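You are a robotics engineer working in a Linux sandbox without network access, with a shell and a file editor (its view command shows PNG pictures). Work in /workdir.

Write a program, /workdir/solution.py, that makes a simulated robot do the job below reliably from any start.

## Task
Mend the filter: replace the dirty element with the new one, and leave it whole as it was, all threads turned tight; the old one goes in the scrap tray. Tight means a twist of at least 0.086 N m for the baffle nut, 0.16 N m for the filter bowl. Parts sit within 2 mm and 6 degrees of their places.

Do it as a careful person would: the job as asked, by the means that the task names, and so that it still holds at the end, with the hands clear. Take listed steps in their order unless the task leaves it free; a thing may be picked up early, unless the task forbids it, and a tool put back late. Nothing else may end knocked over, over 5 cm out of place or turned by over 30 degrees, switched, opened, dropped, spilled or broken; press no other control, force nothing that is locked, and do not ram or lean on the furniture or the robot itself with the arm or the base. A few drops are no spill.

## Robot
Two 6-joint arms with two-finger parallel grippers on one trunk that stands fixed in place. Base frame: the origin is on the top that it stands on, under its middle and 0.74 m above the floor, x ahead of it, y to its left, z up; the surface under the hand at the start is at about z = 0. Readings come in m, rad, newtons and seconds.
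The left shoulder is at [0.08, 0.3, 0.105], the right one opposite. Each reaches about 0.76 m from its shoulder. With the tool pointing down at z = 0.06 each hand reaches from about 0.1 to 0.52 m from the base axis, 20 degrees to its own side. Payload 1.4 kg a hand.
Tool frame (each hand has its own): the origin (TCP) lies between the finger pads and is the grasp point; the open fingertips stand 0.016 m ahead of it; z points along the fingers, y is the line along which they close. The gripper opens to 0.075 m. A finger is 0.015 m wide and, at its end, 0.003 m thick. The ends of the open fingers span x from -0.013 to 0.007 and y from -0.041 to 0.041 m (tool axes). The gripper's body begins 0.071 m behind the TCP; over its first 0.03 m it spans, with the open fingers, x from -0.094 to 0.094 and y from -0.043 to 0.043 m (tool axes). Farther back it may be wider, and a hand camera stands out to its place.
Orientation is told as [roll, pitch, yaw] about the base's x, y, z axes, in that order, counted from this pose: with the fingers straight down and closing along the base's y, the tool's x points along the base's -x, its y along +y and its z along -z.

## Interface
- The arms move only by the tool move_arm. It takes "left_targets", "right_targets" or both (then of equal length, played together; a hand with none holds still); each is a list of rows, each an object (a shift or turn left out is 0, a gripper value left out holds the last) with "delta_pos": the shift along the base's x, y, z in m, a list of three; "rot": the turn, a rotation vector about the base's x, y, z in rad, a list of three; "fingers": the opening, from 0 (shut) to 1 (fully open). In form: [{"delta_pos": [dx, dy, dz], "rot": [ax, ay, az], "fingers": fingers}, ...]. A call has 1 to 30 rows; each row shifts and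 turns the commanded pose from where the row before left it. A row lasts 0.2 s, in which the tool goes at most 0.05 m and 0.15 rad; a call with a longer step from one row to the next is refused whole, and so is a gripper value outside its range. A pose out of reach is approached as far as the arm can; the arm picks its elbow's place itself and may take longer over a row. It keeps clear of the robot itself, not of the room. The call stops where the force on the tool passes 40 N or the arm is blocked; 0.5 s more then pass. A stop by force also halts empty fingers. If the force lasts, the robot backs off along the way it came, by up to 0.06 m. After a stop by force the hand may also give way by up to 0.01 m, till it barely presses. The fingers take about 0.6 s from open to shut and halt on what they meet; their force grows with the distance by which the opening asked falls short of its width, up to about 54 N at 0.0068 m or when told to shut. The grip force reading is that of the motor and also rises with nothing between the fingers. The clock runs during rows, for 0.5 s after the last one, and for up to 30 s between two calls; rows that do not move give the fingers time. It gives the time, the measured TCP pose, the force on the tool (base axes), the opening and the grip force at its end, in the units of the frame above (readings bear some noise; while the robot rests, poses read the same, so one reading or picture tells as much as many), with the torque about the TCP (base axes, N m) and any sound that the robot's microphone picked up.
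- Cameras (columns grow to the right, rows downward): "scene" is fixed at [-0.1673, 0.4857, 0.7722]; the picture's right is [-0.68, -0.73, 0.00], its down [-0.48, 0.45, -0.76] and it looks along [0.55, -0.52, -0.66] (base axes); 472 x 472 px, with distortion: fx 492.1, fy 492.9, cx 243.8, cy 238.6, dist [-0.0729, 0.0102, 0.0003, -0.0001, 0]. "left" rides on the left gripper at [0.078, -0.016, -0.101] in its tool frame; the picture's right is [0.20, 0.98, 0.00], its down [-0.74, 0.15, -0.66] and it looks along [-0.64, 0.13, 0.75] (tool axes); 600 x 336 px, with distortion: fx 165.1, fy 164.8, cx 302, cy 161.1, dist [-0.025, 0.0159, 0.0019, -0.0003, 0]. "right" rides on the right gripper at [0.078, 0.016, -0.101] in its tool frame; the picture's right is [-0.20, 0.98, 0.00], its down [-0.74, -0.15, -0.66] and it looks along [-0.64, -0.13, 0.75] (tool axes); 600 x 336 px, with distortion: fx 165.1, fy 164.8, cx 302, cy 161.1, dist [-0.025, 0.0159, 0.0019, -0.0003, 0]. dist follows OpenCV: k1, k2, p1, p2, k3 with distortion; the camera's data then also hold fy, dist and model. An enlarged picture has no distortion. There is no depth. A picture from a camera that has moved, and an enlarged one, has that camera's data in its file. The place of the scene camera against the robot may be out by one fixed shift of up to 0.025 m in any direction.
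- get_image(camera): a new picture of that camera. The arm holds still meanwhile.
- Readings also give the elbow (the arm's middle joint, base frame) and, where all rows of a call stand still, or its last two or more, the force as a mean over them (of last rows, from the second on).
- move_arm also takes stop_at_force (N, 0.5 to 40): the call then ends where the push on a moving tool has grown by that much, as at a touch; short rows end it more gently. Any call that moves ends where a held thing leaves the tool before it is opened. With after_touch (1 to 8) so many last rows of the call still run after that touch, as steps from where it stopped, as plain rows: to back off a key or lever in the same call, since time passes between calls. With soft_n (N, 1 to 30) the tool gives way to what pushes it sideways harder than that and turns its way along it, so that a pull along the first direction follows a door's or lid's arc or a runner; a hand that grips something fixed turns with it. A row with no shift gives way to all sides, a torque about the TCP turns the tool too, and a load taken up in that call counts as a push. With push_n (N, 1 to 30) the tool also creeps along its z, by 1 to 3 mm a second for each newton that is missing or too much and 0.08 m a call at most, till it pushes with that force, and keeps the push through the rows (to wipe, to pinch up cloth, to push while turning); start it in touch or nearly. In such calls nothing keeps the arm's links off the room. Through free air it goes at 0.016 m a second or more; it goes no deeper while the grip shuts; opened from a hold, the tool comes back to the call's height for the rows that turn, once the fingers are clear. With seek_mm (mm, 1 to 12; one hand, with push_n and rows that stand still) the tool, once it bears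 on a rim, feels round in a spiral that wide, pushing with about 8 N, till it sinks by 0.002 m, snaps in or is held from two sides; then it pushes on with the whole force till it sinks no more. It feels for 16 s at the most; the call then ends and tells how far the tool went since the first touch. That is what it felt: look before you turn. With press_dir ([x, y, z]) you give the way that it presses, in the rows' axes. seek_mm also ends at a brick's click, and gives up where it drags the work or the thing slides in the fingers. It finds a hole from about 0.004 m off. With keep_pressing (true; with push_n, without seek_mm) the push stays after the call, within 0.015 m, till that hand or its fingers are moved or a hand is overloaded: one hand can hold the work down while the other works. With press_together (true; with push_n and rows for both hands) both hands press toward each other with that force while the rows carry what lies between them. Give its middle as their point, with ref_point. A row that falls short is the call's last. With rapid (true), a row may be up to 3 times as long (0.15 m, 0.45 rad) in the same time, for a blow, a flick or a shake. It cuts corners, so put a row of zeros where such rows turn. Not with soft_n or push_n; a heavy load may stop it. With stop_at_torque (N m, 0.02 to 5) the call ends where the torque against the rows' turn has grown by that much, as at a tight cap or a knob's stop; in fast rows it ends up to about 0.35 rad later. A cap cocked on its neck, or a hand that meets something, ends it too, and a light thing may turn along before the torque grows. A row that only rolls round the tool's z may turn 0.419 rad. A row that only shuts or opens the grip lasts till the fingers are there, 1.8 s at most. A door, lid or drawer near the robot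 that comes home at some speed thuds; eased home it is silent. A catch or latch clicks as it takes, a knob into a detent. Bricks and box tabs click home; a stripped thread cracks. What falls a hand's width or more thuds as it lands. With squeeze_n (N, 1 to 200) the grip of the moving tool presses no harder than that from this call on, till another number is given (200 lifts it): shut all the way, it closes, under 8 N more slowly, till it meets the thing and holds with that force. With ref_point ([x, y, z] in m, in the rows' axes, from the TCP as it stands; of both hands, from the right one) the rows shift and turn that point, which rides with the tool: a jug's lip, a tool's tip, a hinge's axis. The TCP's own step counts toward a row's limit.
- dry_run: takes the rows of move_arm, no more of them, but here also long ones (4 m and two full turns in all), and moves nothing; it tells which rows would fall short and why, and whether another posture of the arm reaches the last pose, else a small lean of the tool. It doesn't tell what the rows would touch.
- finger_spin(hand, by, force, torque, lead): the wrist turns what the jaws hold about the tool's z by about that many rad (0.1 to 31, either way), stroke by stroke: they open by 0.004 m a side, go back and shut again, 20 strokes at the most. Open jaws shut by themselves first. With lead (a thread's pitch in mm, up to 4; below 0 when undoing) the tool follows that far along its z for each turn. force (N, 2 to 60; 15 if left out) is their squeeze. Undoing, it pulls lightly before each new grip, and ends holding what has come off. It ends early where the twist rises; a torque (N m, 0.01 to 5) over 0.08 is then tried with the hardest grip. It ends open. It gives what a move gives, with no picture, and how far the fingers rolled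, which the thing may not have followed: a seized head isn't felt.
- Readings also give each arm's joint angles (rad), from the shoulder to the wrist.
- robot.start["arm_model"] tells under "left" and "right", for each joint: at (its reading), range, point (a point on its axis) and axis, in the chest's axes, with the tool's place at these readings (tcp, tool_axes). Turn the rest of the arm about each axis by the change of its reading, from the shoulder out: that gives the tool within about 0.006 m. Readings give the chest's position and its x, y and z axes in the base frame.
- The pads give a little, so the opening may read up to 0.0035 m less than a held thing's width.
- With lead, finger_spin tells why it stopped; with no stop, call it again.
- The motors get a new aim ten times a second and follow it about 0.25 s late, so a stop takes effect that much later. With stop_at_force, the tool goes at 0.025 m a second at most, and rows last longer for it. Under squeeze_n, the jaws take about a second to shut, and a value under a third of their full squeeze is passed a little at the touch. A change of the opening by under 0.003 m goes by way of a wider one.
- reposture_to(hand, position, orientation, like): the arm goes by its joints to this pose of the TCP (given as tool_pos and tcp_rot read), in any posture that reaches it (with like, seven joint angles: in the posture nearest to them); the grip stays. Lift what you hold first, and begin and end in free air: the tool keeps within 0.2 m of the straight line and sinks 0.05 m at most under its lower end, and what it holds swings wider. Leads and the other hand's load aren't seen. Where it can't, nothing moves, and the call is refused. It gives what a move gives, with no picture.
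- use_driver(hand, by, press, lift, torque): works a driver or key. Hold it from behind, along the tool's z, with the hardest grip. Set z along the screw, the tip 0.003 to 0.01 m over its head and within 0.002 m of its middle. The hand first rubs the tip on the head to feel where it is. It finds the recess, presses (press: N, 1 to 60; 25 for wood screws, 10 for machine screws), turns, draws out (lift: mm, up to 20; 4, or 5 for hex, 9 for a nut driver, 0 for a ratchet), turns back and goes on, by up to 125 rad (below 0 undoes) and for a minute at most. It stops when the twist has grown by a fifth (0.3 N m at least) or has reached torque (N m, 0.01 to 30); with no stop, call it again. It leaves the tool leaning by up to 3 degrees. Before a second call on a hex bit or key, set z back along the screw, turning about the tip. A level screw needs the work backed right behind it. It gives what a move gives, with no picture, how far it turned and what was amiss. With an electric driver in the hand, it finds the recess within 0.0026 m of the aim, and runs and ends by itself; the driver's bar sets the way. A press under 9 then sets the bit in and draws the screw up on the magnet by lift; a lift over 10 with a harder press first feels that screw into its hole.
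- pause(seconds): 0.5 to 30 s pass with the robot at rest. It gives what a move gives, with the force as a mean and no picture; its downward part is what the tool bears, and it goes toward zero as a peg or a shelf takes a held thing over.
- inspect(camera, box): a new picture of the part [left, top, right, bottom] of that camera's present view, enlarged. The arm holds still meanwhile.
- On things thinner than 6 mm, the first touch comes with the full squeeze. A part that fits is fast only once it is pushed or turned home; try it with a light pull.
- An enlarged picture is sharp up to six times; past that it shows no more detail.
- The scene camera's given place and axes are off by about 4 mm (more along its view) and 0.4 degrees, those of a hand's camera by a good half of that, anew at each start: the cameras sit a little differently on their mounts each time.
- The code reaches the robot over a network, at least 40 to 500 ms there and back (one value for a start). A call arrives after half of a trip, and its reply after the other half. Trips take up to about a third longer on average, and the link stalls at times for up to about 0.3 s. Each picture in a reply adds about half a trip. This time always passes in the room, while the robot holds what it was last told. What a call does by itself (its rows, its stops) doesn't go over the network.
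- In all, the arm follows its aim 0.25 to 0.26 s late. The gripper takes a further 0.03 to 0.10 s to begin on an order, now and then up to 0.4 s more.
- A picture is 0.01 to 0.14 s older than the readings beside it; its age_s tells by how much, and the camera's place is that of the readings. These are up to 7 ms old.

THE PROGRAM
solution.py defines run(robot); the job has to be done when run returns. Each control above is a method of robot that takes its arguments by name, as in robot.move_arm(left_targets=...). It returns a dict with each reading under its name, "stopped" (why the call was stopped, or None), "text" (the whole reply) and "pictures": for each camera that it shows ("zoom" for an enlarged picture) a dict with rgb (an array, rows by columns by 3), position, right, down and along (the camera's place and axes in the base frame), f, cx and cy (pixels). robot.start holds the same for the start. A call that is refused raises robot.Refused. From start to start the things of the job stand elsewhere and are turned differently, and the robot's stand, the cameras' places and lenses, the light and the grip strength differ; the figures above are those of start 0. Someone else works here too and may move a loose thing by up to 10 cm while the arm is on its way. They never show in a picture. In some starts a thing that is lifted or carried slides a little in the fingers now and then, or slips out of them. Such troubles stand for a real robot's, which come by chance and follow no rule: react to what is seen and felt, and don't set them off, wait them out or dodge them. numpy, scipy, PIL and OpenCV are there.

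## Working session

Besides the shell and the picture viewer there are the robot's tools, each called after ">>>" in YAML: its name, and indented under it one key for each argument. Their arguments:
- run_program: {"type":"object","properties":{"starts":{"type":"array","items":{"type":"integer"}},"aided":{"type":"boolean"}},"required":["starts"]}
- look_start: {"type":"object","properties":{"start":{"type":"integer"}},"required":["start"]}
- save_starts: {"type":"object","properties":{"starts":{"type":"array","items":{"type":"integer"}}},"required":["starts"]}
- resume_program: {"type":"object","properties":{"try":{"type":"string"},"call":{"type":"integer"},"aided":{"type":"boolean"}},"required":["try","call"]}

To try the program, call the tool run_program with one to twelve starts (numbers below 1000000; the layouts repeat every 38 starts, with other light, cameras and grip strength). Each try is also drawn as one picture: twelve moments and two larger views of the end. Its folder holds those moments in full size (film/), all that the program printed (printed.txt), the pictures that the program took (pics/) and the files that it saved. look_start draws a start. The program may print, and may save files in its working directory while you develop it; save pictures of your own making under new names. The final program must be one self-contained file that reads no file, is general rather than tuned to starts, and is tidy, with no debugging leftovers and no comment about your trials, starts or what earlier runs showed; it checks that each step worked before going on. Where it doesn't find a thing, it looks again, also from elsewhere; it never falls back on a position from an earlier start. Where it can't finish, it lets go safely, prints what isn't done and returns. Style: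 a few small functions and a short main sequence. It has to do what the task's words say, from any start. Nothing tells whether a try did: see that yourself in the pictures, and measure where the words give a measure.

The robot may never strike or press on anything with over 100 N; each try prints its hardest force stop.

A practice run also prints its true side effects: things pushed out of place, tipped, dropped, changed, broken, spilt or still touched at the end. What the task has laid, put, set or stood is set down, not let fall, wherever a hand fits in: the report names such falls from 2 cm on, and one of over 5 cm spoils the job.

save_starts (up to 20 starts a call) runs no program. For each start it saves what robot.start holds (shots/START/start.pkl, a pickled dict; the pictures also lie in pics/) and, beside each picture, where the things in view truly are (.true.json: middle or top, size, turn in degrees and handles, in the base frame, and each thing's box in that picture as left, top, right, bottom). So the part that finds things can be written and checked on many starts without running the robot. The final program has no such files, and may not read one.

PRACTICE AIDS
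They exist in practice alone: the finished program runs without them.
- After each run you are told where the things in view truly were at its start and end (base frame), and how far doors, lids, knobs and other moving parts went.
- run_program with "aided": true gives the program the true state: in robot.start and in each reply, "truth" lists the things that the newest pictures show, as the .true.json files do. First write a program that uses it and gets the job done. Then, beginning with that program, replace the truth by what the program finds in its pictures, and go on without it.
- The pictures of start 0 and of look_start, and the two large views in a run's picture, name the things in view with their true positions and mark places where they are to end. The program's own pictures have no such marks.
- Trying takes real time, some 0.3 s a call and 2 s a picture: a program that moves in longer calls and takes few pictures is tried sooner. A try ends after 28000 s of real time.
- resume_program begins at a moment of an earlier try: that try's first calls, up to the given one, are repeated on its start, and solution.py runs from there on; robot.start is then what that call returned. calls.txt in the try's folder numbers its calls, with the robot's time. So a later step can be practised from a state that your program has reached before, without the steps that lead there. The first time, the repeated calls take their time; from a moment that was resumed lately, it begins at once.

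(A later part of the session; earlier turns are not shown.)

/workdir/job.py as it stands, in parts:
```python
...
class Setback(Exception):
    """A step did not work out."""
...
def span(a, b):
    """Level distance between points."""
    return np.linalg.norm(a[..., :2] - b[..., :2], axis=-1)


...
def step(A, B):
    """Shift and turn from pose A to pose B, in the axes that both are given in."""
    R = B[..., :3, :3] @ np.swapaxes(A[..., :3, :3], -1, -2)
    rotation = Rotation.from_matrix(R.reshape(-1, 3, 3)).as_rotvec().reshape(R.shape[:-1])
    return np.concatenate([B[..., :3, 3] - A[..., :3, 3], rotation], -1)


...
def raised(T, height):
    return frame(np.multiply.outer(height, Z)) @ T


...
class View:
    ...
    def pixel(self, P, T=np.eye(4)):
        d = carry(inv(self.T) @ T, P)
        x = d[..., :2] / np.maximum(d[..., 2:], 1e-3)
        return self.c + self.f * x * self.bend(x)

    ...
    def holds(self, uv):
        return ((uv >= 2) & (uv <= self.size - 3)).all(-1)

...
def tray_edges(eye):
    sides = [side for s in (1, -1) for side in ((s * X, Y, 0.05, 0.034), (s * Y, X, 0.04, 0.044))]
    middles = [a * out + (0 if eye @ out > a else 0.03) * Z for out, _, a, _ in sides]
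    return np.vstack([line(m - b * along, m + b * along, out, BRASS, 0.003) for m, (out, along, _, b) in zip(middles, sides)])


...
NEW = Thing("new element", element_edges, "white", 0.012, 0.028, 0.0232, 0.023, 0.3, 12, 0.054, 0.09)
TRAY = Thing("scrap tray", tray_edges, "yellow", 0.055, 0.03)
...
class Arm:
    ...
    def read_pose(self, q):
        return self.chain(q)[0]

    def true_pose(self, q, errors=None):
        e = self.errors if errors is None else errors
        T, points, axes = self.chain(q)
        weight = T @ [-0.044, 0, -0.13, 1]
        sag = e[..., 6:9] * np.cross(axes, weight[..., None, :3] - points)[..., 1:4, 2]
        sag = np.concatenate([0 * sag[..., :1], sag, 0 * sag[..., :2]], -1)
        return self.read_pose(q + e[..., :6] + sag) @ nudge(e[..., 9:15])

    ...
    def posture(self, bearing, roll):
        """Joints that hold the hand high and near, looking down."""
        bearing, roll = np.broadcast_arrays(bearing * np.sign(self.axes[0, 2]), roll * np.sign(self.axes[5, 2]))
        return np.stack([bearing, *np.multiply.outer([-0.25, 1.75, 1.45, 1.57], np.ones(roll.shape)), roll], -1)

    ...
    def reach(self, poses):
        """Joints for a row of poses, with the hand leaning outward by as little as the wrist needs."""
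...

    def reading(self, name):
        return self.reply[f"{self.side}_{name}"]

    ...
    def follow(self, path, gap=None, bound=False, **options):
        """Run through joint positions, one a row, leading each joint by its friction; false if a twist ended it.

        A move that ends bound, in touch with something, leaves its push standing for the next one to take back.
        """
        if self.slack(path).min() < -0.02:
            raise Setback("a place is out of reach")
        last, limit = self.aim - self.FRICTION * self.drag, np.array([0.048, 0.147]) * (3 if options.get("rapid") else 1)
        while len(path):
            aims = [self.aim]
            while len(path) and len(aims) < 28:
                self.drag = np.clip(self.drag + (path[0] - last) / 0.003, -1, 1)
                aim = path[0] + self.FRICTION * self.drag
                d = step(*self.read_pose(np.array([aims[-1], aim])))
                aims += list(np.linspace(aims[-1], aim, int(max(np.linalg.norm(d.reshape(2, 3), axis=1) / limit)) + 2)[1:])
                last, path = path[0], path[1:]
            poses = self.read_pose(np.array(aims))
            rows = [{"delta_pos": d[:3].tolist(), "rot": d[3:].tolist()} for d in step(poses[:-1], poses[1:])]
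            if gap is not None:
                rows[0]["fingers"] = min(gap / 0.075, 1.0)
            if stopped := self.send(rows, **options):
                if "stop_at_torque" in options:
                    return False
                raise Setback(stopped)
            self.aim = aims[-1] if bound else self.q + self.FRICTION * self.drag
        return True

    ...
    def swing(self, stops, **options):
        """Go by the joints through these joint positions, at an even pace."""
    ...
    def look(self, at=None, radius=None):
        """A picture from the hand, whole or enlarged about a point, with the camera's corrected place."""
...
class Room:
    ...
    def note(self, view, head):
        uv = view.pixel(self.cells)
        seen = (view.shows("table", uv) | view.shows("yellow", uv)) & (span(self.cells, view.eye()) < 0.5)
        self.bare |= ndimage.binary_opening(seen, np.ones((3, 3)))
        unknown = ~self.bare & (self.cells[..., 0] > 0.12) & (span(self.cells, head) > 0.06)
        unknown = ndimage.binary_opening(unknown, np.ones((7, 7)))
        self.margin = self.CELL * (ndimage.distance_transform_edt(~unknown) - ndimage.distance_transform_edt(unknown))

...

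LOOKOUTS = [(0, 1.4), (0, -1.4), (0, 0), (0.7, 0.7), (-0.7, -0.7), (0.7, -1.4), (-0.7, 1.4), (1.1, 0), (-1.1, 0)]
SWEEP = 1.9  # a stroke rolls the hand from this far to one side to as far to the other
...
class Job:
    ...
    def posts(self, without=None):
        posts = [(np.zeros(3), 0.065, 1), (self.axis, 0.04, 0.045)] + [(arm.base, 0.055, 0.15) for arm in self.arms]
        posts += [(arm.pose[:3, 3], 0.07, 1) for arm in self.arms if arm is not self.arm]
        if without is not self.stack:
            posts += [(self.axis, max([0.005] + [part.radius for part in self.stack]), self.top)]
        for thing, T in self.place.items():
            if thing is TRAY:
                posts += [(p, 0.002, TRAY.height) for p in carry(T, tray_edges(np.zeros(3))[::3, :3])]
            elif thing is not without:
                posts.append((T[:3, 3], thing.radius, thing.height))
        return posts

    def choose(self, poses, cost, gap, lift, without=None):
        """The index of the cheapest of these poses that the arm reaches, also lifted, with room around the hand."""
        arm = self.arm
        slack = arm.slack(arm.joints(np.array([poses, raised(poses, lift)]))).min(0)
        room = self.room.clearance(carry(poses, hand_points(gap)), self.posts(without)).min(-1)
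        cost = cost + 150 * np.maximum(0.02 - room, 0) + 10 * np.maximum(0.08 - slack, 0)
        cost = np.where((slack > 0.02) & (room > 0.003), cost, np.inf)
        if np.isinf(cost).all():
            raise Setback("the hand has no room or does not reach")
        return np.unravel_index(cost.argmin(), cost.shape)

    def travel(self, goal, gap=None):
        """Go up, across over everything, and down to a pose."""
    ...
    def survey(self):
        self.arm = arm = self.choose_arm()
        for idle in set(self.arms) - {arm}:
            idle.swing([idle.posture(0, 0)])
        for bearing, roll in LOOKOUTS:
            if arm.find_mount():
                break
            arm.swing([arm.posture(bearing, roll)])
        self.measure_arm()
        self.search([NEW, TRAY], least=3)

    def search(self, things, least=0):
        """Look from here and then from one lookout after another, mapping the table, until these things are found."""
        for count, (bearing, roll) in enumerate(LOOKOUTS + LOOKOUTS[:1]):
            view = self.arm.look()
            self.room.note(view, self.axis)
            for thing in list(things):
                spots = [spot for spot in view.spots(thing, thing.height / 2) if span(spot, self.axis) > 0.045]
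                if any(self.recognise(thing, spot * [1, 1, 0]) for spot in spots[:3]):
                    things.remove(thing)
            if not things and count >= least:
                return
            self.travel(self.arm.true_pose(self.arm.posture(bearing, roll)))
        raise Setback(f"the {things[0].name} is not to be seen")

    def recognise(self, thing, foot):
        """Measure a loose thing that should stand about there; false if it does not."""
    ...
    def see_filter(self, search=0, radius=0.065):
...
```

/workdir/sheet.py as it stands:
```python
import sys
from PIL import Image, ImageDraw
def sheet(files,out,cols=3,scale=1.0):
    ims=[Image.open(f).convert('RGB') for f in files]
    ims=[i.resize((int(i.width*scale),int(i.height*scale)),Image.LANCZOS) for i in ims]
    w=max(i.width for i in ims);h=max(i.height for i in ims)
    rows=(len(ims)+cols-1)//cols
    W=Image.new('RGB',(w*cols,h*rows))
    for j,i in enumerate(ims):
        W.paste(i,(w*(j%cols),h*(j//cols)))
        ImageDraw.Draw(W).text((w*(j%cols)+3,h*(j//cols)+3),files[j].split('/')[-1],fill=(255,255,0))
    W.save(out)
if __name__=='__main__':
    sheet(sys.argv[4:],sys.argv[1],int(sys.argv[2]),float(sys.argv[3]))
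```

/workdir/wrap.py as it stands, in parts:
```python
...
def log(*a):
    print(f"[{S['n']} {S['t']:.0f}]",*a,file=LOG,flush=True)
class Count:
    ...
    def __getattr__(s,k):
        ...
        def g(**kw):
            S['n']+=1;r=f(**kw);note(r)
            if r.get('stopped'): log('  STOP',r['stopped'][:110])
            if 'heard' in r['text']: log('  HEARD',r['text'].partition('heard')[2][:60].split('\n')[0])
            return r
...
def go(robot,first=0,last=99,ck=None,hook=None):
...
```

>>> run_program:
  starts: [12,6,17,20,29,33,37,4,25,9,22,34]
  aided: true

```text
start 12: the program ran to its end; ended at 56 s after 95 calls; force stops 0; side effects: none; picture: runs/019_start12/film.png
truly, at the start (base frame, m): new element middle [0.138, -0.249, 0.014], turned 176.0 degrees; baffle nut middle [0.268, -0.375, 0.091], turned -90.0 degrees; filter bowl middle [0.268, -0.375, 0.086], turned -90.0 degrees; bowl guard middle [0.268, -0.375, 0.074], turned -90.0 degrees; dirty element middle [0.268, -0.375, 0.068], turned -90.0 degrees; scrap tray top [0.119, -0.486, 0.004], turned 141.0 degrees; signal tower leaflet middle [0.537, 0.185, 0.133], turned -90.0 degrees; air filter leaflet middle [0.458, -0.431, 0.133], turned -93.0 degrees; buzzer middle [0.318, 0.06, 0.014], turned 90.0 degrees; scrap tray middle [0.119, -0.486, 0.015], turned -39.0 degrees; red lens middle [0.198, 0.08, 0.029], turned 90.0 degrees; green lens middle [0.228, -0.005, 0.029], turned 90.0 degrees
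truly, at the end (base frame, m): new element middle [0.138, -0.249, 0.014], turned 176.0 degrees; baffle nut middle [0.268, -0.375, 0.091], turned -90.0 degrees; filter bowl middle [0.268, -0.375, 0.086], turned -90.0 degrees; bowl guard middle [0.268, -0.375, 0.074], turned -90.0 degrees; dirty element middle [0.268, -0.375, 0.068], turned -90.0 degrees; air filter leaflet middle [0.458, -0.431, 0.133], turned -93.0 degrees; red lens middle [0.198, 0.08, 0.029], turned 90.0 degrees; scrap tray middle [0.119, -0.486, 0.015], turned -39.0 degrees; buzzer middle [0.318, 0.06, 0.014], turned 90.0 degrees; signal tower leaflet middle [0.537, 0.185, 0.133], turned -90.0 degrees; green lens middle [0.228, -0.005, 0.029], turned 90.0 degrees
DONE t 46 calls 29

start 6: the program ran to its end; ended at 42 s after 28 calls; force stops 0; side effects: none; picture: runs/019_start6/film.png
truly, at the start (base frame, m): new element middle [0.099, 0.078, 0.014], turned -36.0 degrees; baffle nut middle [0.368, 0.075, 0.091], turned -90.0 degrees; filter bowl middle [0.368, 0.075, 0.086], turned -90.0 degrees; bowl guard middle [0.368, 0.075, 0.074], turned -90.0 degrees; dirty element middle [0.368, 0.075, 0.068], turned -90.0 degrees; scrap tray top [0.381, -0.04, 0.004], turned 68.0 degrees; green lens middle [0.328, 0.445, 0.029], turned 90.0 degrees; buzzer middle [0.418, 0.51, 0.014], turned 90.0 degrees; air filter leaflet middle [0.596, 0.124, 0.133], turned -95.0 degrees; red lens middle [0.298, 0.53, 0.029], turned 90.0 degrees; scrap tray middle [0.381, -0.04, 0.015], turned -112.0 degrees; signal tower leaflet middle [0.637, 0.635, 0.133], turned -90.0 degrees
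truly, at the end (base frame, m): new element middle [0.099, 0.078, 0.014], turned -36.0 degrees; baffle nut middle [0.368, 0.075, 0.091], turned -90.0 degrees; filter bowl middle [0.368, 0.075, 0.086], turned -90.0 degrees; bowl guard middle [0.368, 0.075, 0.074], turned -90.0 degrees; dirty element middle [0.368, 0.075, 0.068], turned -90.0 degrees; scrap tray top [0.381, -0.04, 0.004], turned 68.0 degrees; green lens middle [0.328, 0.445, 0.029], turned 90.0 degrees; red lens middle [0.298, 0.53, 0.029], turned 90.0 degrees; buzzer middle [0.418, 0.51, 0.014], turned 90.0 degrees; scrap tray middle [0.381, -0.04, 0.015], turned -112.0 degrees; air filter leaflet middle [0.596, 0.124, 0.133], turned -95.0 degrees
DONE t 42 calls 28

start 17: the program ran to its end; ended at 72 s after 43 calls; force stops 0; side effects: none; picture: runs/019_start17/film.png
truly, at the start (base frame, m): new element middle [0.374, 0.102, 0.014], turned 51.0 degrees; baffle nut middle [0.268, 0.075, 0.091], turned -90.0 degrees; filter bowl middle [0.268, 0.075, 0.086], turned -90.0 degrees; bowl guard middle [0.268, 0.075, 0.074], turned -90.0 degrees; scrap tray top [0.26, -0.061, 0.004], turned -4.0 degrees; buzzer middle [0.318, 0.51, 0.014], turned 90.0 degrees; air filter leaflet middle [0.517, 0.052, 0.133], turned -88.0 degrees; scrap tray middle [0.26, -0.061, 0.015], turned 176.0 degrees; red lens middle [0.198, 0.53, 0.029], turned 90.0 degrees; signal tower leaflet middle [0.537, 0.635, 0.133], turned -90.0 degrees
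truly, at the end (base frame, m): new element middle [0.374, 0.102, 0.014], turned 51.0 degrees; baffle nut middle [0.268, 0.075, 0.091], turned -90.0 degrees; filter bowl middle [0.268, 0.075, 0.086], turned -90.0 degrees; bowl guard middle [0.268, 0.075, 0.074], turned -90.0 degrees; dirty element middle [0.268, 0.075, 0.068], turned -90.0 degrees; scrap tray top [0.26, -0.061, 0.004], turned -4.0 degrees; green lens middle [0.228, 0.445, 0.029], turned 90.0 degrees; buzzer middle [0.318, 0.51, 0.014], turned 90.0 degrees; red lens middle [0.198, 0.53, 0.029], turned 90.0 degrees; scrap tray middle [0.26, -0.061, 0.015], turned 176.0 degrees; air filter leaflet middle [0.517, 0.052, 0.133], turned -88.0 degrees; signal tower leaflet middle [0.537, 0.635, 0.133], turned -90.0 degrees
DONE t 71 calls 43

start 20: the program ran to its end; ended at 50 s after 31 calls; force stops 0; side effects: none; picture: runs/019_start20/film.png
truly, at the start (base frame, m): new element middle [0.213, -0.182, 0.014], turned -111.0 degrees; baffle nut middle [0.218, -0.325, 0.091], turned -90.0 degrees; filter bowl middle [0.218, -0.325, 0.086], turned -90.0 degrees; bowl guard middle [0.218, -0.325, 0.074], turned -90.0 degrees; dirty element middle [0.218, -0.325, 0.068], turned -90.0 degrees; scrap tray top [0.171, -0.496, 0.004], turned 79.0 degrees; signal tower leaflet middle [0.487, 0.235, 0.133], turned -90.0 degrees; air filter leaflet middle [0.431, -0.242, 0.133], turned -79.0 degrees; buzzer middle [0.268, 0.11, 0.014], turned 90.0 degrees; scrap tray middle [0.171, -0.496, 0.015], turned -101.0 degrees; red lens middle [0.148, 0.13, 0.029], turned 90.0 degrees; green lens middle [0.178, 0.045, 0.029], turned 90.0 degrees
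truly, at the end (base frame, m): new element middle [0.213, -0.182, 0.014], turned -111.0 degrees; baffle nut middle [0.218, -0.325, 0.091], turned -90.0 degrees; filter bowl middle [0.218, -0.325, 0.086], turned -90.0 degrees; bowl guard middle [0.218, -0.325, 0.074], turned -90.0 degrees; dirty element middle [0.218, -0.325, 0.068], turned -90.0 degrees; scrap tray top [0.171, -0.496, 0.004], turned 79.0 degrees; air filter leaflet middle [0.431, -0.242, 0.133], turned -79.0 degrees; signal tower leaflet middle [0.487, 0.235, 0.133], turned -90.0 degrees; red lens middle [0.148, 0.13, 0.029], turned 90.0 degrees; buzzer middle [0.268, 0.11, 0.014], turned 90.0 degrees; scrap tray middle [0.171, -0.496, 0.015], turned -101.0 degrees; green lens middle [0.178, 0.045, 0.029], turned 90.0 degrees
DONE t 50 calls 31

start 29: the program ran to its end; ended at 45 s after 28 calls; force stops 0; side effects: none; picture: runs/019_start29/film.png
truly, at the start (base frame, m): new element middle [0.126, -0.127, 0.014], turned 143.0 degrees; baffle nut middle [0.218, -0.325, 0.091], turned -90.0 degrees; filter bowl middle [0.218, -0.325, 0.086], turned -90.0 degrees; bowl guard middle [0.218, -0.325, 0.074], turned -90.0 degrees; dirty element middle [0.218, -0.325, 0.068], turned -90.0 degrees; scrap tray top [0.303, -0.34, 0.004], turned -101.0 degrees; signal tower leaflet middle [0.487, 0.235, 0.133], turned -90.0 degrees; scrap tray middle [0.303, -0.34, 0.015], turned 79.0 degrees; air filter leaflet middle [0.47, -0.303, 0.133], turned -88.0 degrees; buzzer middle [0.268, 0.11, 0.014], turned 90.0 degrees; red lens middle [0.148, 0.13, 0.029], turned 90.0 degrees; green lens middle [0.178, 0.045, 0.029], turned 90.0 degrees
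truly, at the end (base frame, m): new element middle [0.126, -0.127, 0.014], turned 143.0 degrees; baffle nut middle [0.218, -0.325, 0.091], turned -90.0 degrees; filter bowl middle [0.218, -0.325, 0.086], turned -90.0 degrees; bowl guard middle [0.218, -0.325, 0.074], turned -90.0 degrees; dirty element middle [0.218, -0.325, 0.068], turned -90.0 degrees; scrap tray top [0.303, -0.34, 0.004], turned -101.0 degrees; scrap tray middle [0.303, -0.34, 0.015], turned 79.0 degrees; air filter leaflet middle [0.47, -0.303, 0.133], turned -88.0 degrees; red lens middle [0.148, 0.13, 0.029], turned 90.0 degrees; buzzer middle [0.268, 0.11, 0.014], turned 90.0 degrees; signal tower leaflet middle [0.487, 0.235, 0.133], turned -90.0 degrees; green lens middle [0.178, 0.045, 0.029], turned 90.0 degrees
DONE t 45 calls 28

start 33: the program ran to its end; ended at 46 s after 30 calls; force stops 0; side effects: none; picture: runs/019_start33/film.png
truly, at the start (base frame, m): new element middle [0.296, -0.251, 0.014], turned -172.0 degrees; baffle nut middle [0.318, -0.375, 0.091], turned -90.0 degrees; filter bowl middle [0.318, -0.375, 0.086], turned -90.0 degrees; bowl guard middle [0.318, -0.375, 0.074], turned -90.0 degrees; dirty element middle [0.318, -0.375, 0.068], turned -90.0 degrees; scrap tray top [0.204, -0.51, 0.004], turned 111.0 degrees; scrap tray middle [0.204, -0.51, 0.015], turned -69.0 degrees; signal tower leaflet middle [0.587, 0.185, 0.133], turned -90.0 degrees; buzzer middle [0.368, 0.06, 0.014], turned 90.0 degrees; red lens middle [0.248, 0.08, 0.029], turned 90.0 degrees; green lens middle [0.278, -0.005, 0.029], turned 90.0 degrees; air filter leaflet middle [0.527, -0.481, 0.133], turned -106.0 degrees
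truly, at the end (base frame, m): new element middle [0.296, -0.251, 0.014], turned -172.0 degrees; baffle nut middle [0.318, -0.375, 0.091], turned -90.0 degrees; filter bowl middle [0.318, -0.375, 0.086], turned -90.0 degrees; bowl guard middle [0.318, -0.375, 0.074], turned -90.0 degrees; dirty element middle [0.318, -0.375, 0.068], turned -90.0 degrees; scrap tray top [0.204, -0.51, 0.004], turned 111.0 degrees; red lens middle [0.248, 0.08, 0.029], turned 90.0 degrees; scrap tray middle [0.204, -0.51, 0.015], turned -69.0 degrees; buzzer middle [0.368, 0.06, 0.014], turned 90.0 degrees; green lens middle [0.278, -0.005, 0.029], turned 90.0 degrees; air filter leaflet middle [0.527, -0.481, 0.133], turned -106.0 degrees; signal tower leaflet middle [0.587, 0.185, 0.133], turned -90.0 degrees
DONE t 46 calls 30

start 37: the program ran to its end; ended at 46 s after 28 calls; force stops 0; side effects: none; picture: runs/019_start37/film.png
truly, at the start (base frame, m): new element middle [0.377, -0.071, 0.014], turned -173.0 degrees; baffle nut middle [0.368, 0.075, 0.091], turned -90.0 degrees; filter bowl middle [0.368, 0.075, 0.086], turned -90.0 degrees; bowl guard middle [0.368, 0.075, 0.074], turned -90.0 degrees; dirty element middle [0.368, 0.075, 0.068], turned -90.0 degrees; scrap tray top [0.285, -0.094, 0.004], turned 69.0 degrees; green lens middle [0.328, 0.445, 0.029], turned 90.0 degrees; air filter leaflet middle [0.553, 0.139, 0.133], turned -79.0 degrees; buzzer middle [0.418, 0.51, 0.014], turned 90.0 degrees; scrap tray middle [0.285, -0.094, 0.015], turned -111.0 degrees; red lens middle [0.298, 0.53, 0.029], turned 90.0 degrees; signal tower leaflet middle [0.637, 0.635, 0.133], turned -90.0 degrees
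truly, at the end (base frame, m): new element middle [0.377, -0.071, 0.014], turned -173.0 degrees; baffle nut middle [0.368, 0.075, 0.091], turned -90.0 degrees; filter bowl middle [0.368, 0.075, 0.086], turned -90.0 degrees; bowl guard middle [0.368, 0.075, 0.074], turned -90.0 degrees; dirty element middle [0.368, 0.075, 0.068], turned -90.0 degrees; scrap tray top [0.285, -0.094, 0.004], turned 69.0 degrees; green lens middle [0.328, 0.445, 0.029], turned 90.0 degrees; scrap tray middle [0.285, -0.094, 0.015], turned -111.0 degrees; red lens middle [0.298, 0.53, 0.029], turned 90.0 degrees; buzzer middle [0.418, 0.51, 0.014], turned 90.0 degrees; air filter leaflet middle [0.553, 0.139, 0.133], turned -79.0 degrees
DONE t 46 calls 28

start 4: the program ran to its end; ended at 43 s after 37 calls; force stops 0; side effects: none; picture: runs/019_start4/film.png
truly, at the start (base frame, m): new element middle [0.308, 0.078, 0.014], turned -46.0 degrees; baffle nut middle [0.368, -0.125, 0.091], turned -90.0 degrees; filter bowl middle [0.368, -0.125, 0.086], turned -90.0 degrees; bowl guard middle [0.368, -0.125, 0.074], turned -90.0 degrees; dirty element middle [0.368, -0.125, 0.068], turned -90.0 degrees; scrap tray top [0.24, -0.116, 0.004], turned -154.0 degrees; buzzer middle [0.418, 0.31, 0.014], turned 90.0 degrees; green lens middle [0.328, 0.245, 0.029], turned 90.0 degrees; red lens middle [0.298, 0.33, 0.029], turned 90.0 degrees; air filter leaflet middle [0.601, -0.178, 0.133], turned -97.0 degrees; scrap tray middle [0.24, -0.116, 0.015], turned 26.0 degrees; signal tower leaflet middle [0.637, 0.435, 0.133], turned -90.0 degrees
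truly, at the end (base frame, m): new element middle [0.308, 0.078, 0.014], turned -46.0 degrees; baffle nut middle [0.368, -0.125, 0.091], turned -90.0 degrees; filter bowl middle [0.368, -0.125, 0.086], turned -90.0 degrees; bowl guard middle [0.368, -0.125, 0.074], turned -90.0 degrees; dirty element middle [0.368, -0.125, 0.068], turned -90.0 degrees; scrap tray top [0.24, -0.116, 0.004], turned -154.0 degrees; red lens middle [0.298, 0.33, 0.029], turned 90.0 degrees; green lens middle [0.328, 0.245, 0.029], turned 90.0 degrees; buzzer middle [0.418, 0.31, 0.014], turned 90.0 degrees; scrap tray middle [0.24, -0.116, 0.015], turned 26.0 degrees; air filter leaflet middle [0.601, -0.178, 0.133], turned -97.0 degrees; signal tower leaflet middle [0.637, 0.435, 0.133], turned -90.0 degrees
DONE t 42 calls 37

start 25: the program ran to its end; ended at 44 s after 30 calls; force stops 0; side effects: none; picture: runs/019_start25/film.png
truly, at the start (base frame, m): new element middle [0.293, -0.061, 0.014], turned 64.0 degrees; baffle nut middle [0.318, 0.025, 0.091], turned -90.0 degrees; filter bowl middle [0.318, 0.025, 0.086], turned -90.0 degrees; bowl guard middle [0.318, 0.025, 0.074], turned -90.0 degrees; scrap tray top [0.206, 0.059, 0.004], turned -124.0 degrees; green lens middle [0.278, 0.395, 0.029], turned 90.0 degrees; buzzer middle [0.368, 0.46, 0.014], turned 90.0 degrees; air filter leaflet middle [0.511, -0.071, 0.133], turned -84.0 degrees; red lens middle [0.248, 0.48, 0.029], turned 90.0 degrees; scrap tray middle [0.206, 0.059, 0.015], turned 56.0 degrees; signal tower leaflet middle [0.587, 0.585, 0.133], turned -90.0 degrees
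truly, at the end (base frame, m): new element middle [0.293, -0.061, 0.014], turned 64.0 degrees; baffle nut middle [0.318, 0.025, 0.091], turned -90.0 degrees; filter bowl middle [0.318, 0.025, 0.086], turned -90.0 degrees; bowl guard middle [0.318, 0.025, 0.074], turned -90.0 degrees; dirty element middle [0.318, 0.025, 0.068], turned -90.0 degrees; scrap tray top [0.206, 0.059, 0.004], turned -124.0 degrees; green lens middle [0.278, 0.395, 0.029], turned 90.0 degrees; red lens middle [0.248, 0.48, 0.029], turned 90.0 degrees; buzzer middle [0.368, 0.46, 0.014], turned 90.0 degrees; scrap tray middle [0.206, 0.059, 0.015], turned 56.0 degrees; air filter leaflet middle [0.511, -0.071, 0.133], turned -84.0 degrees; signal tower leaflet middle [0.587, 0.585, 0.133], turned -90.0 degrees
DONE t 44 calls 30

start 9: the program ran to its end; ended at 54 s after 35 calls; force stops 0; side effects: none; picture: runs/019_start9/film.png
truly, at the start (base frame, m): new element middle [0.241, -0.107, 0.014], turned -166.0 degrees; baffle nut middle [0.268, -0.275, 0.091], turned -90.0 degrees; filter bowl middle [0.268, -0.275, 0.086], turned -90.0 degrees; bowl guard middle [0.268, -0.275, 0.074], turned -90.0 degrees; dirty element middle [0.268, -0.275, 0.068], turned -90.0 degrees; scrap tray top [0.197, -0.442, 0.004], turned 128.0 degrees; signal tower leaflet middle [0.537, 0.285, 0.133], turned -90.0 degrees; air filter leaflet middle [0.476, -0.242, 0.133], turned -78.0 degrees; buzzer middle [0.318, 0.16, 0.014], turned 90.0 degrees; scrap tray middle [0.197, -0.442, 0.015], turned -52.0 degrees; red lens middle [0.198, 0.18, 0.029], turned 90.0 degrees; green lens middle [0.228, 0.095, 0.029], turned 90.0 degrees
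truly, at the end (base frame, m): new element middle [0.241, -0.107, 0.014], turned -166.0 degrees; baffle nut middle [0.268, -0.275, 0.091], turned -90.0 degrees; filter bowl middle [0.268, -0.275, 0.086], turned -90.0 degrees; bowl guard middle [0.268, -0.275, 0.074], turned -90.0 degrees; dirty element middle [0.268, -0.275, 0.068], turned -90.0 degrees; scrap tray top [0.197, -0.442, 0.004], turned 128.0 degrees; red lens middle [0.198, 0.18, 0.029], turned 90.0 degrees; buzzer middle [0.318, 0.16, 0.014], turned 90.0 degrees; scrap tray middle [0.197, -0.442, 0.015], turned -52.0 degrees; air filter leaflet middle [0.476, -0.242, 0.133], turned -78.0 degrees; green lens middle [0.228, 0.095, 0.029], turned 90.0 degrees; signal tower leaflet middle [0.537, 0.285, 0.133], turned -90.0 degrees
DONE t 52 calls 35

start 22: the program ran to its end; ended at 45 s after 28 calls; force stops 0; side effects: none; picture: runs/019_start22/film.png
truly, at the start (base frame, m): new element middle [0.149, 0.055, 0.014], turned 67.0 degrees; baffle nut middle [0.368, 0.075, 0.091], turned -90.0 degrees; filter bowl middle [0.368, 0.075, 0.086], turned -90.0 degrees; bowl guard middle [0.368, 0.075, 0.074], turned -90.0 degrees; dirty element middle [0.368, 0.075, 0.068], turned -90.0 degrees; scrap tray top [0.301, -0.101, 0.004], turned 61.0 degrees; green lens middle [0.328, 0.445, 0.029], turned 90.0 degrees; buzzer middle [0.418, 0.51, 0.014], turned 90.0 degrees; scrap tray middle [0.301, -0.101, 0.015], turned -119.0 degrees; red lens middle [0.298, 0.53, 0.029], turned 90.0 degrees; air filter leaflet middle [0.56, 0.029, 0.133], turned -106.0 degrees; signal tower leaflet middle [0.637, 0.635, 0.133], turned -90.0 degrees
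truly, at the end (base frame, m): new element middle [0.149, 0.055, 0.014], turned 67.0 degrees; baffle nut middle [0.368, 0.075, 0.091], turned -90.0 degrees; filter bowl middle [0.368, 0.075, 0.086], turned -90.0 degrees; bowl guard middle [0.368, 0.075, 0.074], turned -90.0 degrees; dirty element middle [0.368, 0.075, 0.068], turned -90.0 degrees; scrap tray top [0.301, -0.101, 0.004], turned 61.0 degrees; green lens middle [0.328, 0.445, 0.029], turned 90.0 degrees; scrap tray middle [0.301, -0.101, 0.015], turned -119.0 degrees; red lens middle [0.298, 0.53, 0.029], turned 90.0 degrees; buzzer middle [0.418, 0.51, 0.014], turned 90.0 degrees; air filter leaflet middle [0.56, 0.029, 0.133], turned -106.0 degrees
DONE t 45 calls 28

start 34: the program ran to its end; ended at 44 s after 31 calls; force stops 0; side effects: none; picture: runs/019_start34/film.png
truly, at the start (base frame, m): new element middle [0.249, -0.204, 0.014], turned 166.0 degrees; baffle nut middle [0.268, -0.375, 0.091], turned -90.0 degrees; filter bowl middle [0.268, -0.375, 0.086], turned -90.0 degrees; bowl guard middle [0.268, -0.375, 0.074], turned -90.0 degrees; dirty element middle [0.268, -0.375, 0.068], turned -90.0 degrees; air filter leaflet middle [0.451, -0.341, 0.133], turned -90.0 degrees; signal tower leaflet middle [0.537, 0.185, 0.133], turned -90.0 degrees; buzzer middle [0.318, 0.06, 0.014], turned 90.0 degrees; scrap tray middle [0.137, -0.474, 0.015], turned -90.0 degrees; red lens middle [0.198, 0.08, 0.029], turned 90.0 degrees; green lens middle [0.228, -0.005, 0.029], turned 90.0 degrees
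truly, at the end (base frame, m): new element middle [0.249, -0.204, 0.014], turned 166.0 degrees; baffle nut middle [0.268, -0.375, 0.091], turned -90.0 degrees; filter bowl middle [0.268, -0.375, 0.086], turned -90.0 degrees; bowl guard middle [0.268, -0.375, 0.074], turned -90.0 degrees; dirty element middle [0.268, -0.375, 0.068], turned -90.0 degrees; scrap tray top [0.137, -0.474, 0.004], turned 90.0 degrees; air filter leaflet middle [0.451, -0.341, 0.133], turned -90.0 degrees; red lens middle [0.198, 0.08, 0.029], turned 90.0 degrees; scrap tray middle [0.137, -0.474, 0.015], turned -90.0 degrees; buzzer middle [0.318, 0.06, 0.014], turned 90.0 degrees; signal tower leaflet middle [0.537, 0.185, 0.133], turned -90.0 degrees; green lens middle [0.228, -0.005, 0.029], turned 90.0 degrees
DONE t 44 calls 31
```

```bash
cd /workdir; for s in 12 6 17 20 29 33 37 4 25 9 22 34; do echo -n "$s: "; grep "  fit" runs/019_start$s/log.txt | awk '{printf "%s %s, ", substr($4,1,3),$5}'; grep -h "side" runs/019_start$s/log.txt | cut -d' ' -f3-12; done; grep dry runs/019_start12/log.txt | cut -c1-230 | awk 'NR%6==1' | head -12; python3 - <<'E'
import cv2,numpy as np
ims=[cv2.imread(f'/workdir/runs/019_start{s}/map.png') for s in (12,6,17,20,29,33,37,4,25,9,22,34)]
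ims=[cv2.resize(i[40:],None,fx=.62,fy=.62,interpolation=cv2.INTER_AREA) for i in ims]
cv2.imwrite('/tmp/s.png',np.vstack([np.hstack(ims[i:i+3]) for i in range(0,12,3)]))
E
```

```text
12: sig 0.10, sig 0.26, sig 0.85, cal 0.85, fin 0.80, cal 0.79, cal 0.80, cal 0.75, cal 0.78, rec 0.67, rec 0.53, side right axis [272.6, -377.0, -0.0] true ([0.268, -0.375, 0.074],
6: sig 0.73, cal 0.72, sig 0.76, cal 0.76, fin 0.71, cal 0.70, cal 0.78, cal 0.68, cal 0.66, rec 0.67, rec 0.60, side left axis [379.1, 76.6, -0.0] true ([0.368, 0.075, 0.074],
17: sig 0.33, sig 0.17, sig 0.22, sig 0.20, sig 0.23, sig 0.20, sig 0.81, cal 0.82, sig 0.16, sig 0.15, fin 0.68, cal 0.76, cal 0.78, cal 0.78, cal 0.78, rec 0.72, rec 0.66, side left axis [280.0, 73.8, -0.0] true ([0.268, 0.075, 0.074],
20: sig 0.14, sig 0.13, sig 0.84, cal 0.85, fin 0.71, cal 0.70, cal 0.79, cal 0.73, cal 0.73, rec 0.12, rec 0.29, rec 0.74, rec 0.58, side right axis [202.4, -324.9, 0.0] true ([0.218, -0.325, 0.074],
29: sig 0.17, sig 0.86, cal 0.85, fin 0.70, cal 0.68, cal 0.79, cal 0.58, cal 0.72, rec 0.13, rec 0.69, rec 0.57, side right axis [213.9, -323.3, -0.0] true ([0.218, -0.325, 0.074],
33: sig 0.47, sig 0.84, cal 0.84, fin 0.76, cal 0.79, cal 0.81, cal 0.77, cal 0.66, rec 0.15, rec 0.14, rec 0.72, rec 0.72, side right axis [302.3, -374.6, 0.0] true ([0.318, -0.375, 0.074],
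37: sig 0.80, cal 0.80, sig 0.53, cal 0.58, fin 0.77, cal 0.78, cal 0.76, cal 0.76, cal 0.73, rec 0.84, rec 0.75, side left axis [358.2, 80.3, -0.0] true ([0.368, 0.075, 0.074],
4: sig 0.69, cal 0.63, sig 0.78, cal 0.71, fin 0.77, cal 0.72, cal 0.78, cal 0.72, cal 0.71, rec 0.06, rec 0.05, rec 0.01, rec 0.96, rec 0.21, rec 0.24, rec 0.25, rec 0.08, rec 0.06, rec 0.20, rec 0.11, rec 0.67, side right axis [373.0, -119.8, 0.0] true ([0.368, -0.125, 0.074],
25: sig 0.61, cal 0.54, sig 0.48, sig 0.17, sig 0.15, fin 0.79, cal 0.66, cal 0.78, cal 0.73, cal 0.64, rec 0.71, rec 0.63, side left axis [313.9, 29.5, -0.0] true ([0.318, 0.025, 0.074],
9: sig 0.13, sig 0.83, cal 0.82, fin 0.89, cal 0.77, cal 0.82, cal 0.76, cal 0.77, rec 0.19, rec 0.13, rec 0.60, rec 0.07, rec 0.27, rec 0.40, rec 0.02, rec 0.13, rec 0.02, rec 0.61, side right axis [257.7, -268.6, -0.0] true ([0.268, -0.275, 0.074],
22: sig 0.76, cal 0.74, sig 0.75, cal 0.66, fin 0.76, cal 0.69, cal 0.75, cal 0.73, cal 0.69, rec 0.74, rec 0.94, side left axis [375.6, 80.8, -0.0] true ([0.368, 0.075, 0.074],
34: sig 0.17, sig 0.83, cal 0.83, fin 0.85, cal 0.71, cal 0.79, cal 0.69, cal 0.68, rec 0.22, rec 0.09, rec 0.17, rec 0.68, rec 0.65, side right axis [278.3, -375.1, -0.0] true ([0.268, -0.375, 0.074],
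[30 47] dry 0.3 -1.8 [ 0.61 -0.65  2.65  1.25  1.83  1.84] right hand would fall short: row 1 (row 1: the arm would meet the robot's body; short by 0.072 m and 0.419 rad; no clear posture reaches the last pose from here) 
[30 47] dry 0.3 -0.0 [ 0.55 -0.87  2.72  1.01  1.54 -0.03] right hand would fall short: row 1 (row 1: the arm would meet the robot's body; short by 0.105 m and 0.279 rad; no clear posture reaches the last pose from here) 
[30 47] dry 0.3 1.8 [ 0.48 -0.66  2.65  1.25  1.26 -1.92] right hand would fall short: row 1 (row 1: the arm would meet the robot's body; short by 0.072 m and 0.785 rad; no clear posture reaches the last pose from here) 
[30 47] dry 0 -0.3 [ 0.45 -0.46  2.59  1.03  1.54  0.17] right hand would fall short: row 1 (row 1: the arm would meet the robot's body; short by 0.074 m and 0.122 rad; no clear posture reaches the last pose from here; it does wit
[30 47] dry 0 1.5 [ 0.95 -0.63  2.66  1.12  1.54 -1.13] right hand would fall short: row 1 (row 1: the arm would meet the robot's body; short by 0.068 m and 0.663 rad; no clear posture reaches the last pose from here) 
[30 47] dry -0.2 -0.6 [ 0.29 -0.25  2.52  1.08  1.47  0.3 ] every row is in reach 
[30 47] dry -0.2 1.2 [ 1.05 -0.37  2.59  1.09  1.67 -0.72] right hand would fall short: row 1 (row 1: the arm would meet the robot's body; short by 0.05 m and 0.419 rad; no clear posture reaches the last pose from here) 
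[30 47] dry -0.35 -0.9 [ 0.1  -0.13  2.49  1.11  1.39  0.39] every row is in reach 
[30 47] dry -0.35 0.9 [ 0.99 -0.13  2.5   1.11  1.69 -0.46] right hand would fall short: row 1 (row 1: the arm would meet the robot's body; short by 0.041 m and 0.297 rad; no clear posture reaches the last pose from here) 
[30 47] dry -0.5 -1.2 [-0.11 -0.03  2.5   1.12  1.29  0.45] every row is in reach 
[30 47] dry -0.5 0.6 [ 0.87  0.09  2.39  1.17  1.67 -0.28] right hand would fall short: row 1 (row 1: the arm would meet the robot's body; short by 0.036 m and 0.227 rad; no clear posture reaches the last pose from here) 
```

View /tmp/s.png

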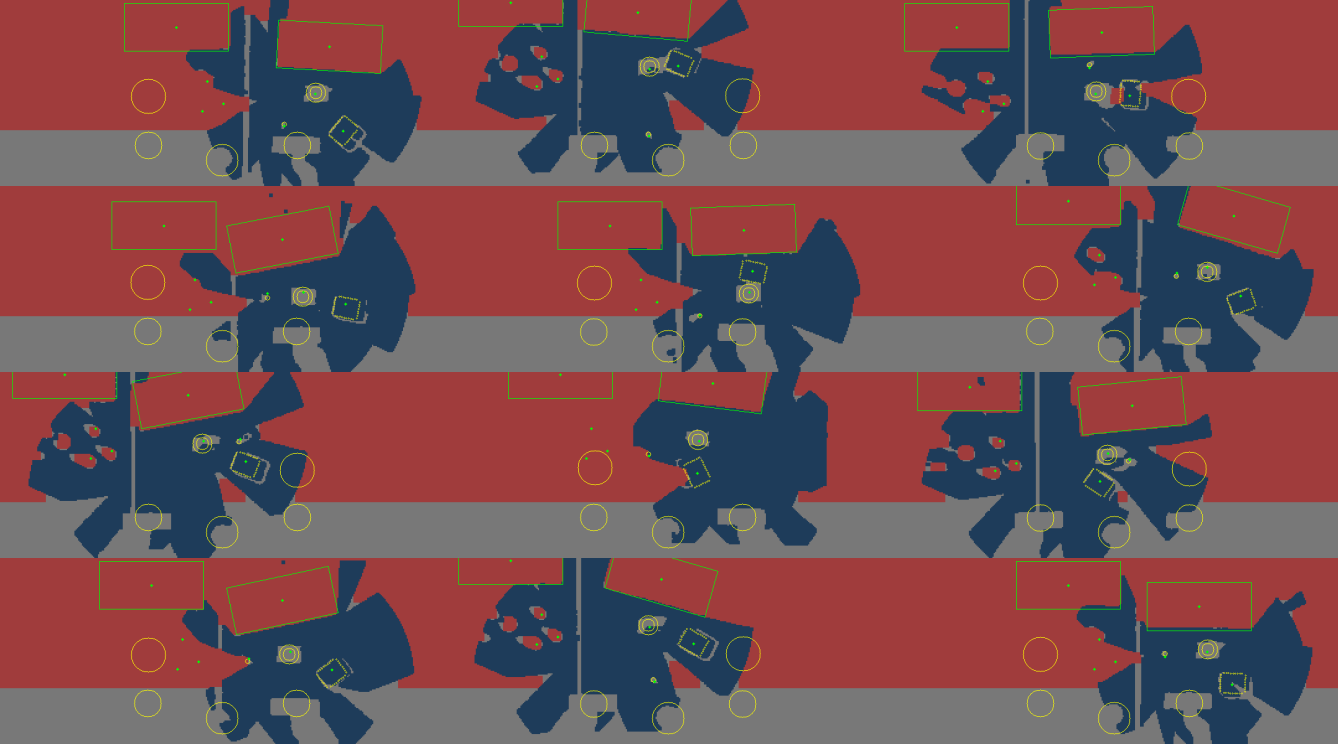

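```bash
cd /workdir && grep dry runs/019_start12/log.txt | python3 -c "
import sys,re
cur=None
for l in sys.stdin:
    p=l.split();t,y=p[3],p[4]
    if t!=cur: print('\n',t,end=': ');cur=t
    m=re.search(r'short by ([\d.]+) m',l);print(y,'OK' if 'every row' in l else m.group(1) if m else '?',end=' | ')
"; echo; grep dry runs/019_start12/log.txt | grep -o "reach.*\[.*" | head -2 | cut -c1-300;  grep dry runs/019_start12/log.txt | grep -o "(row 1: [^;]*" | sort | uniq -c; grep -h "recognise.*True" runs/019_start*/log.txt | cut -d' ' -f4-16 | head -24
```

```text
 0.3: -1.8 0.072 | -1.5 0.065 | -1.2 0.054 | -0.9 0.039 | -0.6 0.031 | -0.3 0.098 | -0.0 0.105 | 0.3 0.101 | 0.6 0.093 | 0.9 0.052 | 1.2 0.064 | 1.5 0.07 | 1.8 0.072 | 
 0: -1.8 0.067 | -1.5 0.059 | -1.2 0.043 | -0.9 0.02 | -0.6 OK | -0.3 0.074 | -0.0 0.085 | 0.3 0.083 | 0.6 0.077 | 0.9 0.039 | 1.2 0.057 | 1.5 0.068 | 1.8 0.073 | 
 -0.2: -1.8 0.063 | -1.5 0.052 | -1.2 0.032 | -0.9 OK | -0.6 OK | -0.3 0.053 | -0.0 0.068 | 0.3 0.067 | 0.6 0.066 | 0.9 0.044 | 1.2 0.05 | 1.5 0.064 | 1.8 0.073 | 
 -0.35: -1.8 0.06 | -1.5 0.046 | -1.2 0.018 | -0.9 OK | -0.6 OK | -0.3 0.032 | -0.0 0.053 | 0.3 0.053 | 0.6 0.053 | 0.9 0.041 | 1.2 0.042 | 1.5 0.061 | 1.8 0.072 | 
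 -0.5: -1.8 0.055 | -1.5 0.039 | -1.2 OK | -0.9 OK | -0.6 OK | -0.3 OK | -0.0 0.032 | 0.3 0.035 | 0.6 0.036 | 0.9 0.033 | 1.2 0.028 | 1.5 0.057 | 1.8 0.071 | 
reaches the last pose from here; it does with the tool turned by [-0.314, 0.401, -0.14] rad about the base axes) 
reaches the last pose from here; it does with the tool turned by [-0.227, 0.471, -0.105] rad about the base axes) 
     56 (row 1: the arm would meet the robot's body
new element True  est [145.4, -248.2, 14.6] true ([0.138, -0.249, 0.014], 176.0,
scrap tray True  est [119.6, -487.5, 16.8] true ([0.119, -0.486, 0.015], -39.0,
new element True  est [385.3, 100.4, 13.2] true ([0.374, 0.102, 0.014], 51.0,
scrap tray True  est [270.6, -63.8, 15.6] true ([0.26, -0.061, 0.015], 176.0,
scrap tray True  est [156.0, -498.6, 15.5] true ([0.171, -0.496, 0.015], -101.0,
new element True  est [196.7, -182.3, 13.9] true ([0.213, -0.182, 0.014], -111.0,
new element True  est [156.9, 60.8, 15.5] true ([0.149, 0.055, 0.014], 67.0,
scrap tray True  est [307.4, -100.5, 13.1] true ([0.301, -0.101, 0.015], -119.0,
new element True  est [289.7, -56.6, 16.5] true ([0.293, -0.061, 0.014], 64.0,
scrap tray True  est [201.3, 63.7, 15.9] true ([0.206, 0.059, 0.015], 56.0,
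scrap tray True  est [300.8, -341.8, 11.3] true ([0.303, -0.34, 0.015], 79.0,
new element True  est [124.2, -126.1, 14.1] true ([0.126, -0.127, 0.014], 143.0,
scrap tray True  est [180.7, -511.5, 10.9] true ([0.204, -0.51, 0.015], -69.0,
new element True  est [283.6, -250.0, 13.7] true ([0.296, -0.251, 0.014], -172.0,
scrap tray True  est [142.3, -477.2, 10.1] true ([0.137, -0.474, 0.015], -90.0,
new element True  est [260.4, -204.8, 14.6] true ([0.249, -0.204, 0.014], 166.0,
new element True  est [367.4, -67.5, 13.0] true ([0.377, -0.071, 0.014], -173.0,
scrap tray True  est [273.7, -91.3, 16.4] true ([0.285, -0.094, 0.015], -111.0,
scrap tray True  est [241.0, -113.7, 7.4] true ([0.24, -0.116, 0.015], 26.0,
new element True  est [317.1, 80.1, 12.3] true ([0.308, 0.078, 0.014], -46.0,
new element True  est [106.5, 81.5, 13.0] true ([0.099, 0.078, 0.014], -36.0,
scrap tray True  est [391.4, -41.9, 11.1] true ([0.381, -0.04, 0.015], -112.0,
scrap tray True  est [181.9, -440.5, 12.2] true ([0.197, -0.442, 0.015], -52.0,
new element True  est [232.4, -100.2, 13.2] true ([0.241, -0.107, 0.014], -166.0,
```

```bash
cd /workdir && f(){ grep -B1 "recognise scrap tray True" runs/019_start$1/log.txt | head -1 | sed 's/\[\([0-9]*\) .*/\1/' | xargs printf "runs/019_start$1/ov/%03d_recognise.jpg\n"; }; python3 sheet.py /tmp/s.png 3 0.5 $(f 12) $(f 20) $(f 6) $(f 29) $(f 22) $(f 9)
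```

```text
(no output)
```

View /tmp/s.png

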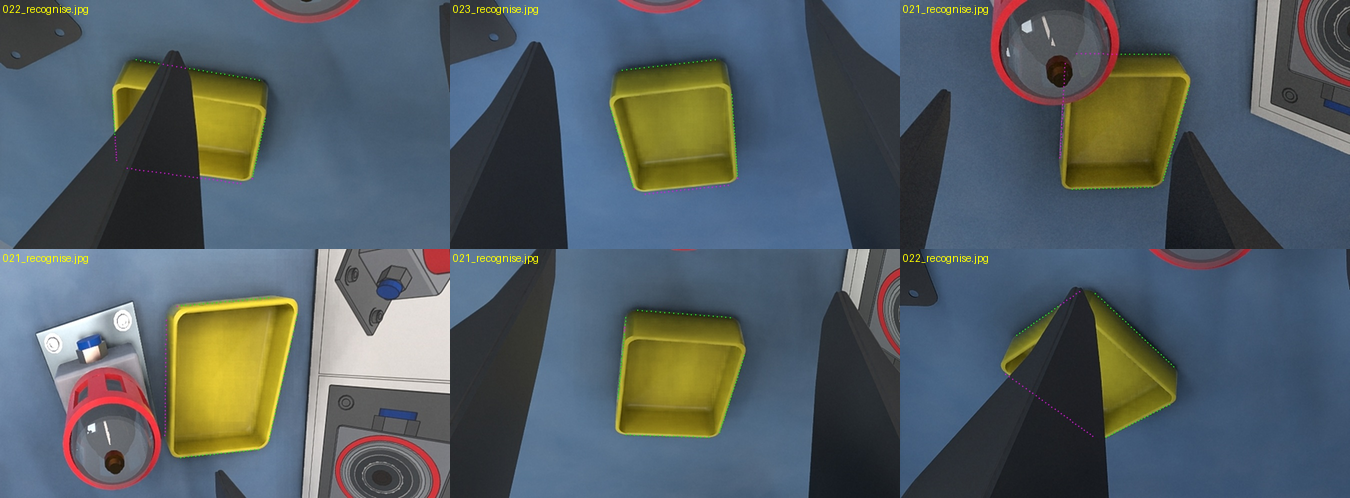

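```bash
cd /workdir && python3 - <<'E'
s=open('job.py').read()
def rep(a,b):
    global s
    assert s.count(a)==1,(s.count(a),a)
    s=s.replace(a,b)
rep("(0 if eye @ out > a else 0.03) * Z","(0.001 if eye @ out > a else 0.029) * Z")
rep("[(arm.base, 0.055, 0.15) for arm in self.arms]","[(arm.base, 0.04, 0.13) for arm in self.arms]")
rep('''        cost = np.where((slack > 0.02) & (room > 0.003), cost, np.inf)
        if np.isinf(cost).all():
            raise Setback("the hand has no room or does not reach")
        return np.unravel_index(cost.argmin(), cost.shape)
''','''        fair = np.argwhere((slack > 0.02) & (room > 0.003))
        for index in sorted(map(tuple, fair), key=cost.__getitem__)[:40]:
            if arm.allowed(poses[index]):
                return index
        raise Setback("the hand has no room or does not reach")
''')
rep('''    def reading(self, name):''','''    def allowed(self, T):
        """Whether the robot would let the hand come down to this pose without meeting its own body."""
        way = [self.aim, self.posture(self.bearing(T[:3, 3]), 0.0), *self.reach(raised(T, np.array([0.1, 0.05, 0])))]
        return "fall short" not in self.robot.dry_run(**{self.side + "_targets": self.rows(way)})["text"]

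    def rows(self, way):
        poses = self.read_pose(np.array(way))
        return [{"delta_pos": d[:3].tolist(), "rot": d[3:].tolist()} for d in step(poses[:-1], poses[1:])]

    def reading(self, name):''')
rep('''            poses = self.read_pose(np.array(aims))
            rows = [{"delta_pos": d[:3].tolist(), "rot": d[3:].tolist()} for d in step(poses[:-1], poses[1:])]
            if gap''','''            rows = self.rows(aims)
            if gap''')
rep('''        self.search([NEW, TRAY], least=3)

    def search(self, things, least=0):
        """Look from here and then from one lookout after another, mapping the table, until these things are found."""
        for count, (bearing, roll) in enumerate(LOOKOUTS + LOOKOUTS[:1]):
            view = self.arm.look()
            self.room.note(view, self.axis)
            for thing in list(things):
                spots = [spot for spot in view.spots(thing, thing.height / 2) if span(spot, self.axis) > 0.045]
                if any(self.recognise(thing, spot * [1, 1, 0]) for spot in spots[:3]):
                    things.remove(thing)
            if not things and count >= least:
                return
            self.travel(self.arm.true_pose(self.arm.posture(bearing, roll)))
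        raise Setback(f"the {things[0].name} is not to be seen")
''','''        views = []
        for bearing, roll in ((0.9, -0.6), (0.9, 1.0), (0, 1.4), (-0.9, 0.6), (-0.9, -1.0), (0, -1.4)):
            arm.swing([arm.posture(bearing, roll)])
            views.append((arm.q, arm.look()))
            if views[-1][1].holds(views[-1][1].pixel(self.axis)):
                self.see_filter(search=45, radius=0.085)
        for q, view in views:
            view.T = arm.true_pose(q) @ arm.mount
            self.room.note(view, self.axis)
        self.search([NEW, TRAY])

    def search(self, things):
        """Look from here and then from one lookout after another, mapping the table, until these things are found."""
        for bearing, roll in LOOKOUTS + LOOKOUTS[:1]:
            view = self.arm.look()
            self.room.note(view, self.axis)
            for thing in list(things):
                spots = [spot for spot in view.spots(thing, thing.height / 2) if span(spot, self.axis) > 0.045]
                if any(self.recognise(thing, spot * [1, 1, 0]) for spot in spots[:3]):
                    things.remove(thing)
            if not things:
                return
            self.travel(self.arm.true_pose(self.arm.posture(bearing, roll)))
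        raise Setback(f"the {things[0].name} is not to be seen")
''')
rep("for bearing, roll in ((0.9, -0.6), (0.9, 1.0), (0, 1.4), (-0.9, 0.6), (-0.9, -1.0), (0, -1.4)):","for bearing, roll in ((-0.9, -1.0), (-0.9, 0.6), (0, -1.4), (0.9, -0.6), (0.9, 1.0), (0, 1.4)):")
rep("LOOKOUTS = [(0, 1.4), (0, -1.4), (0, 0), (0.7, 0.7), (-0.7, -0.7), (0.7, -1.4), (-0.7, 1.4), (1.1, 0), (-1.1, 0)]","LOOKOUTS = [(0, 1.4), (0, 0), (0, -1.4), (-0.7, -0.7), (-0.7, 1.4), (0.7, 0.7), (0.7, -1.4), (1.1, 0), (-1.1, 0)]")
open('job.py','w').write(s)
w=open('wrap.py').read()
w=w.replace("            if 'heard' in","            if 'short' in r['text']: log('  SHORT',k,r['text'][r['text'].find('short')-30:][:150].replace('\\n',' '))\n            if 'heard' in")
open('wrap.py','w').write(w)
E
cat > solution.py <<'E'
import sys; sys.path.insert(0,'/workdir')
import wrap
def run(robot):
    wrap.go(robot)
E
```

```text
(no output)
```

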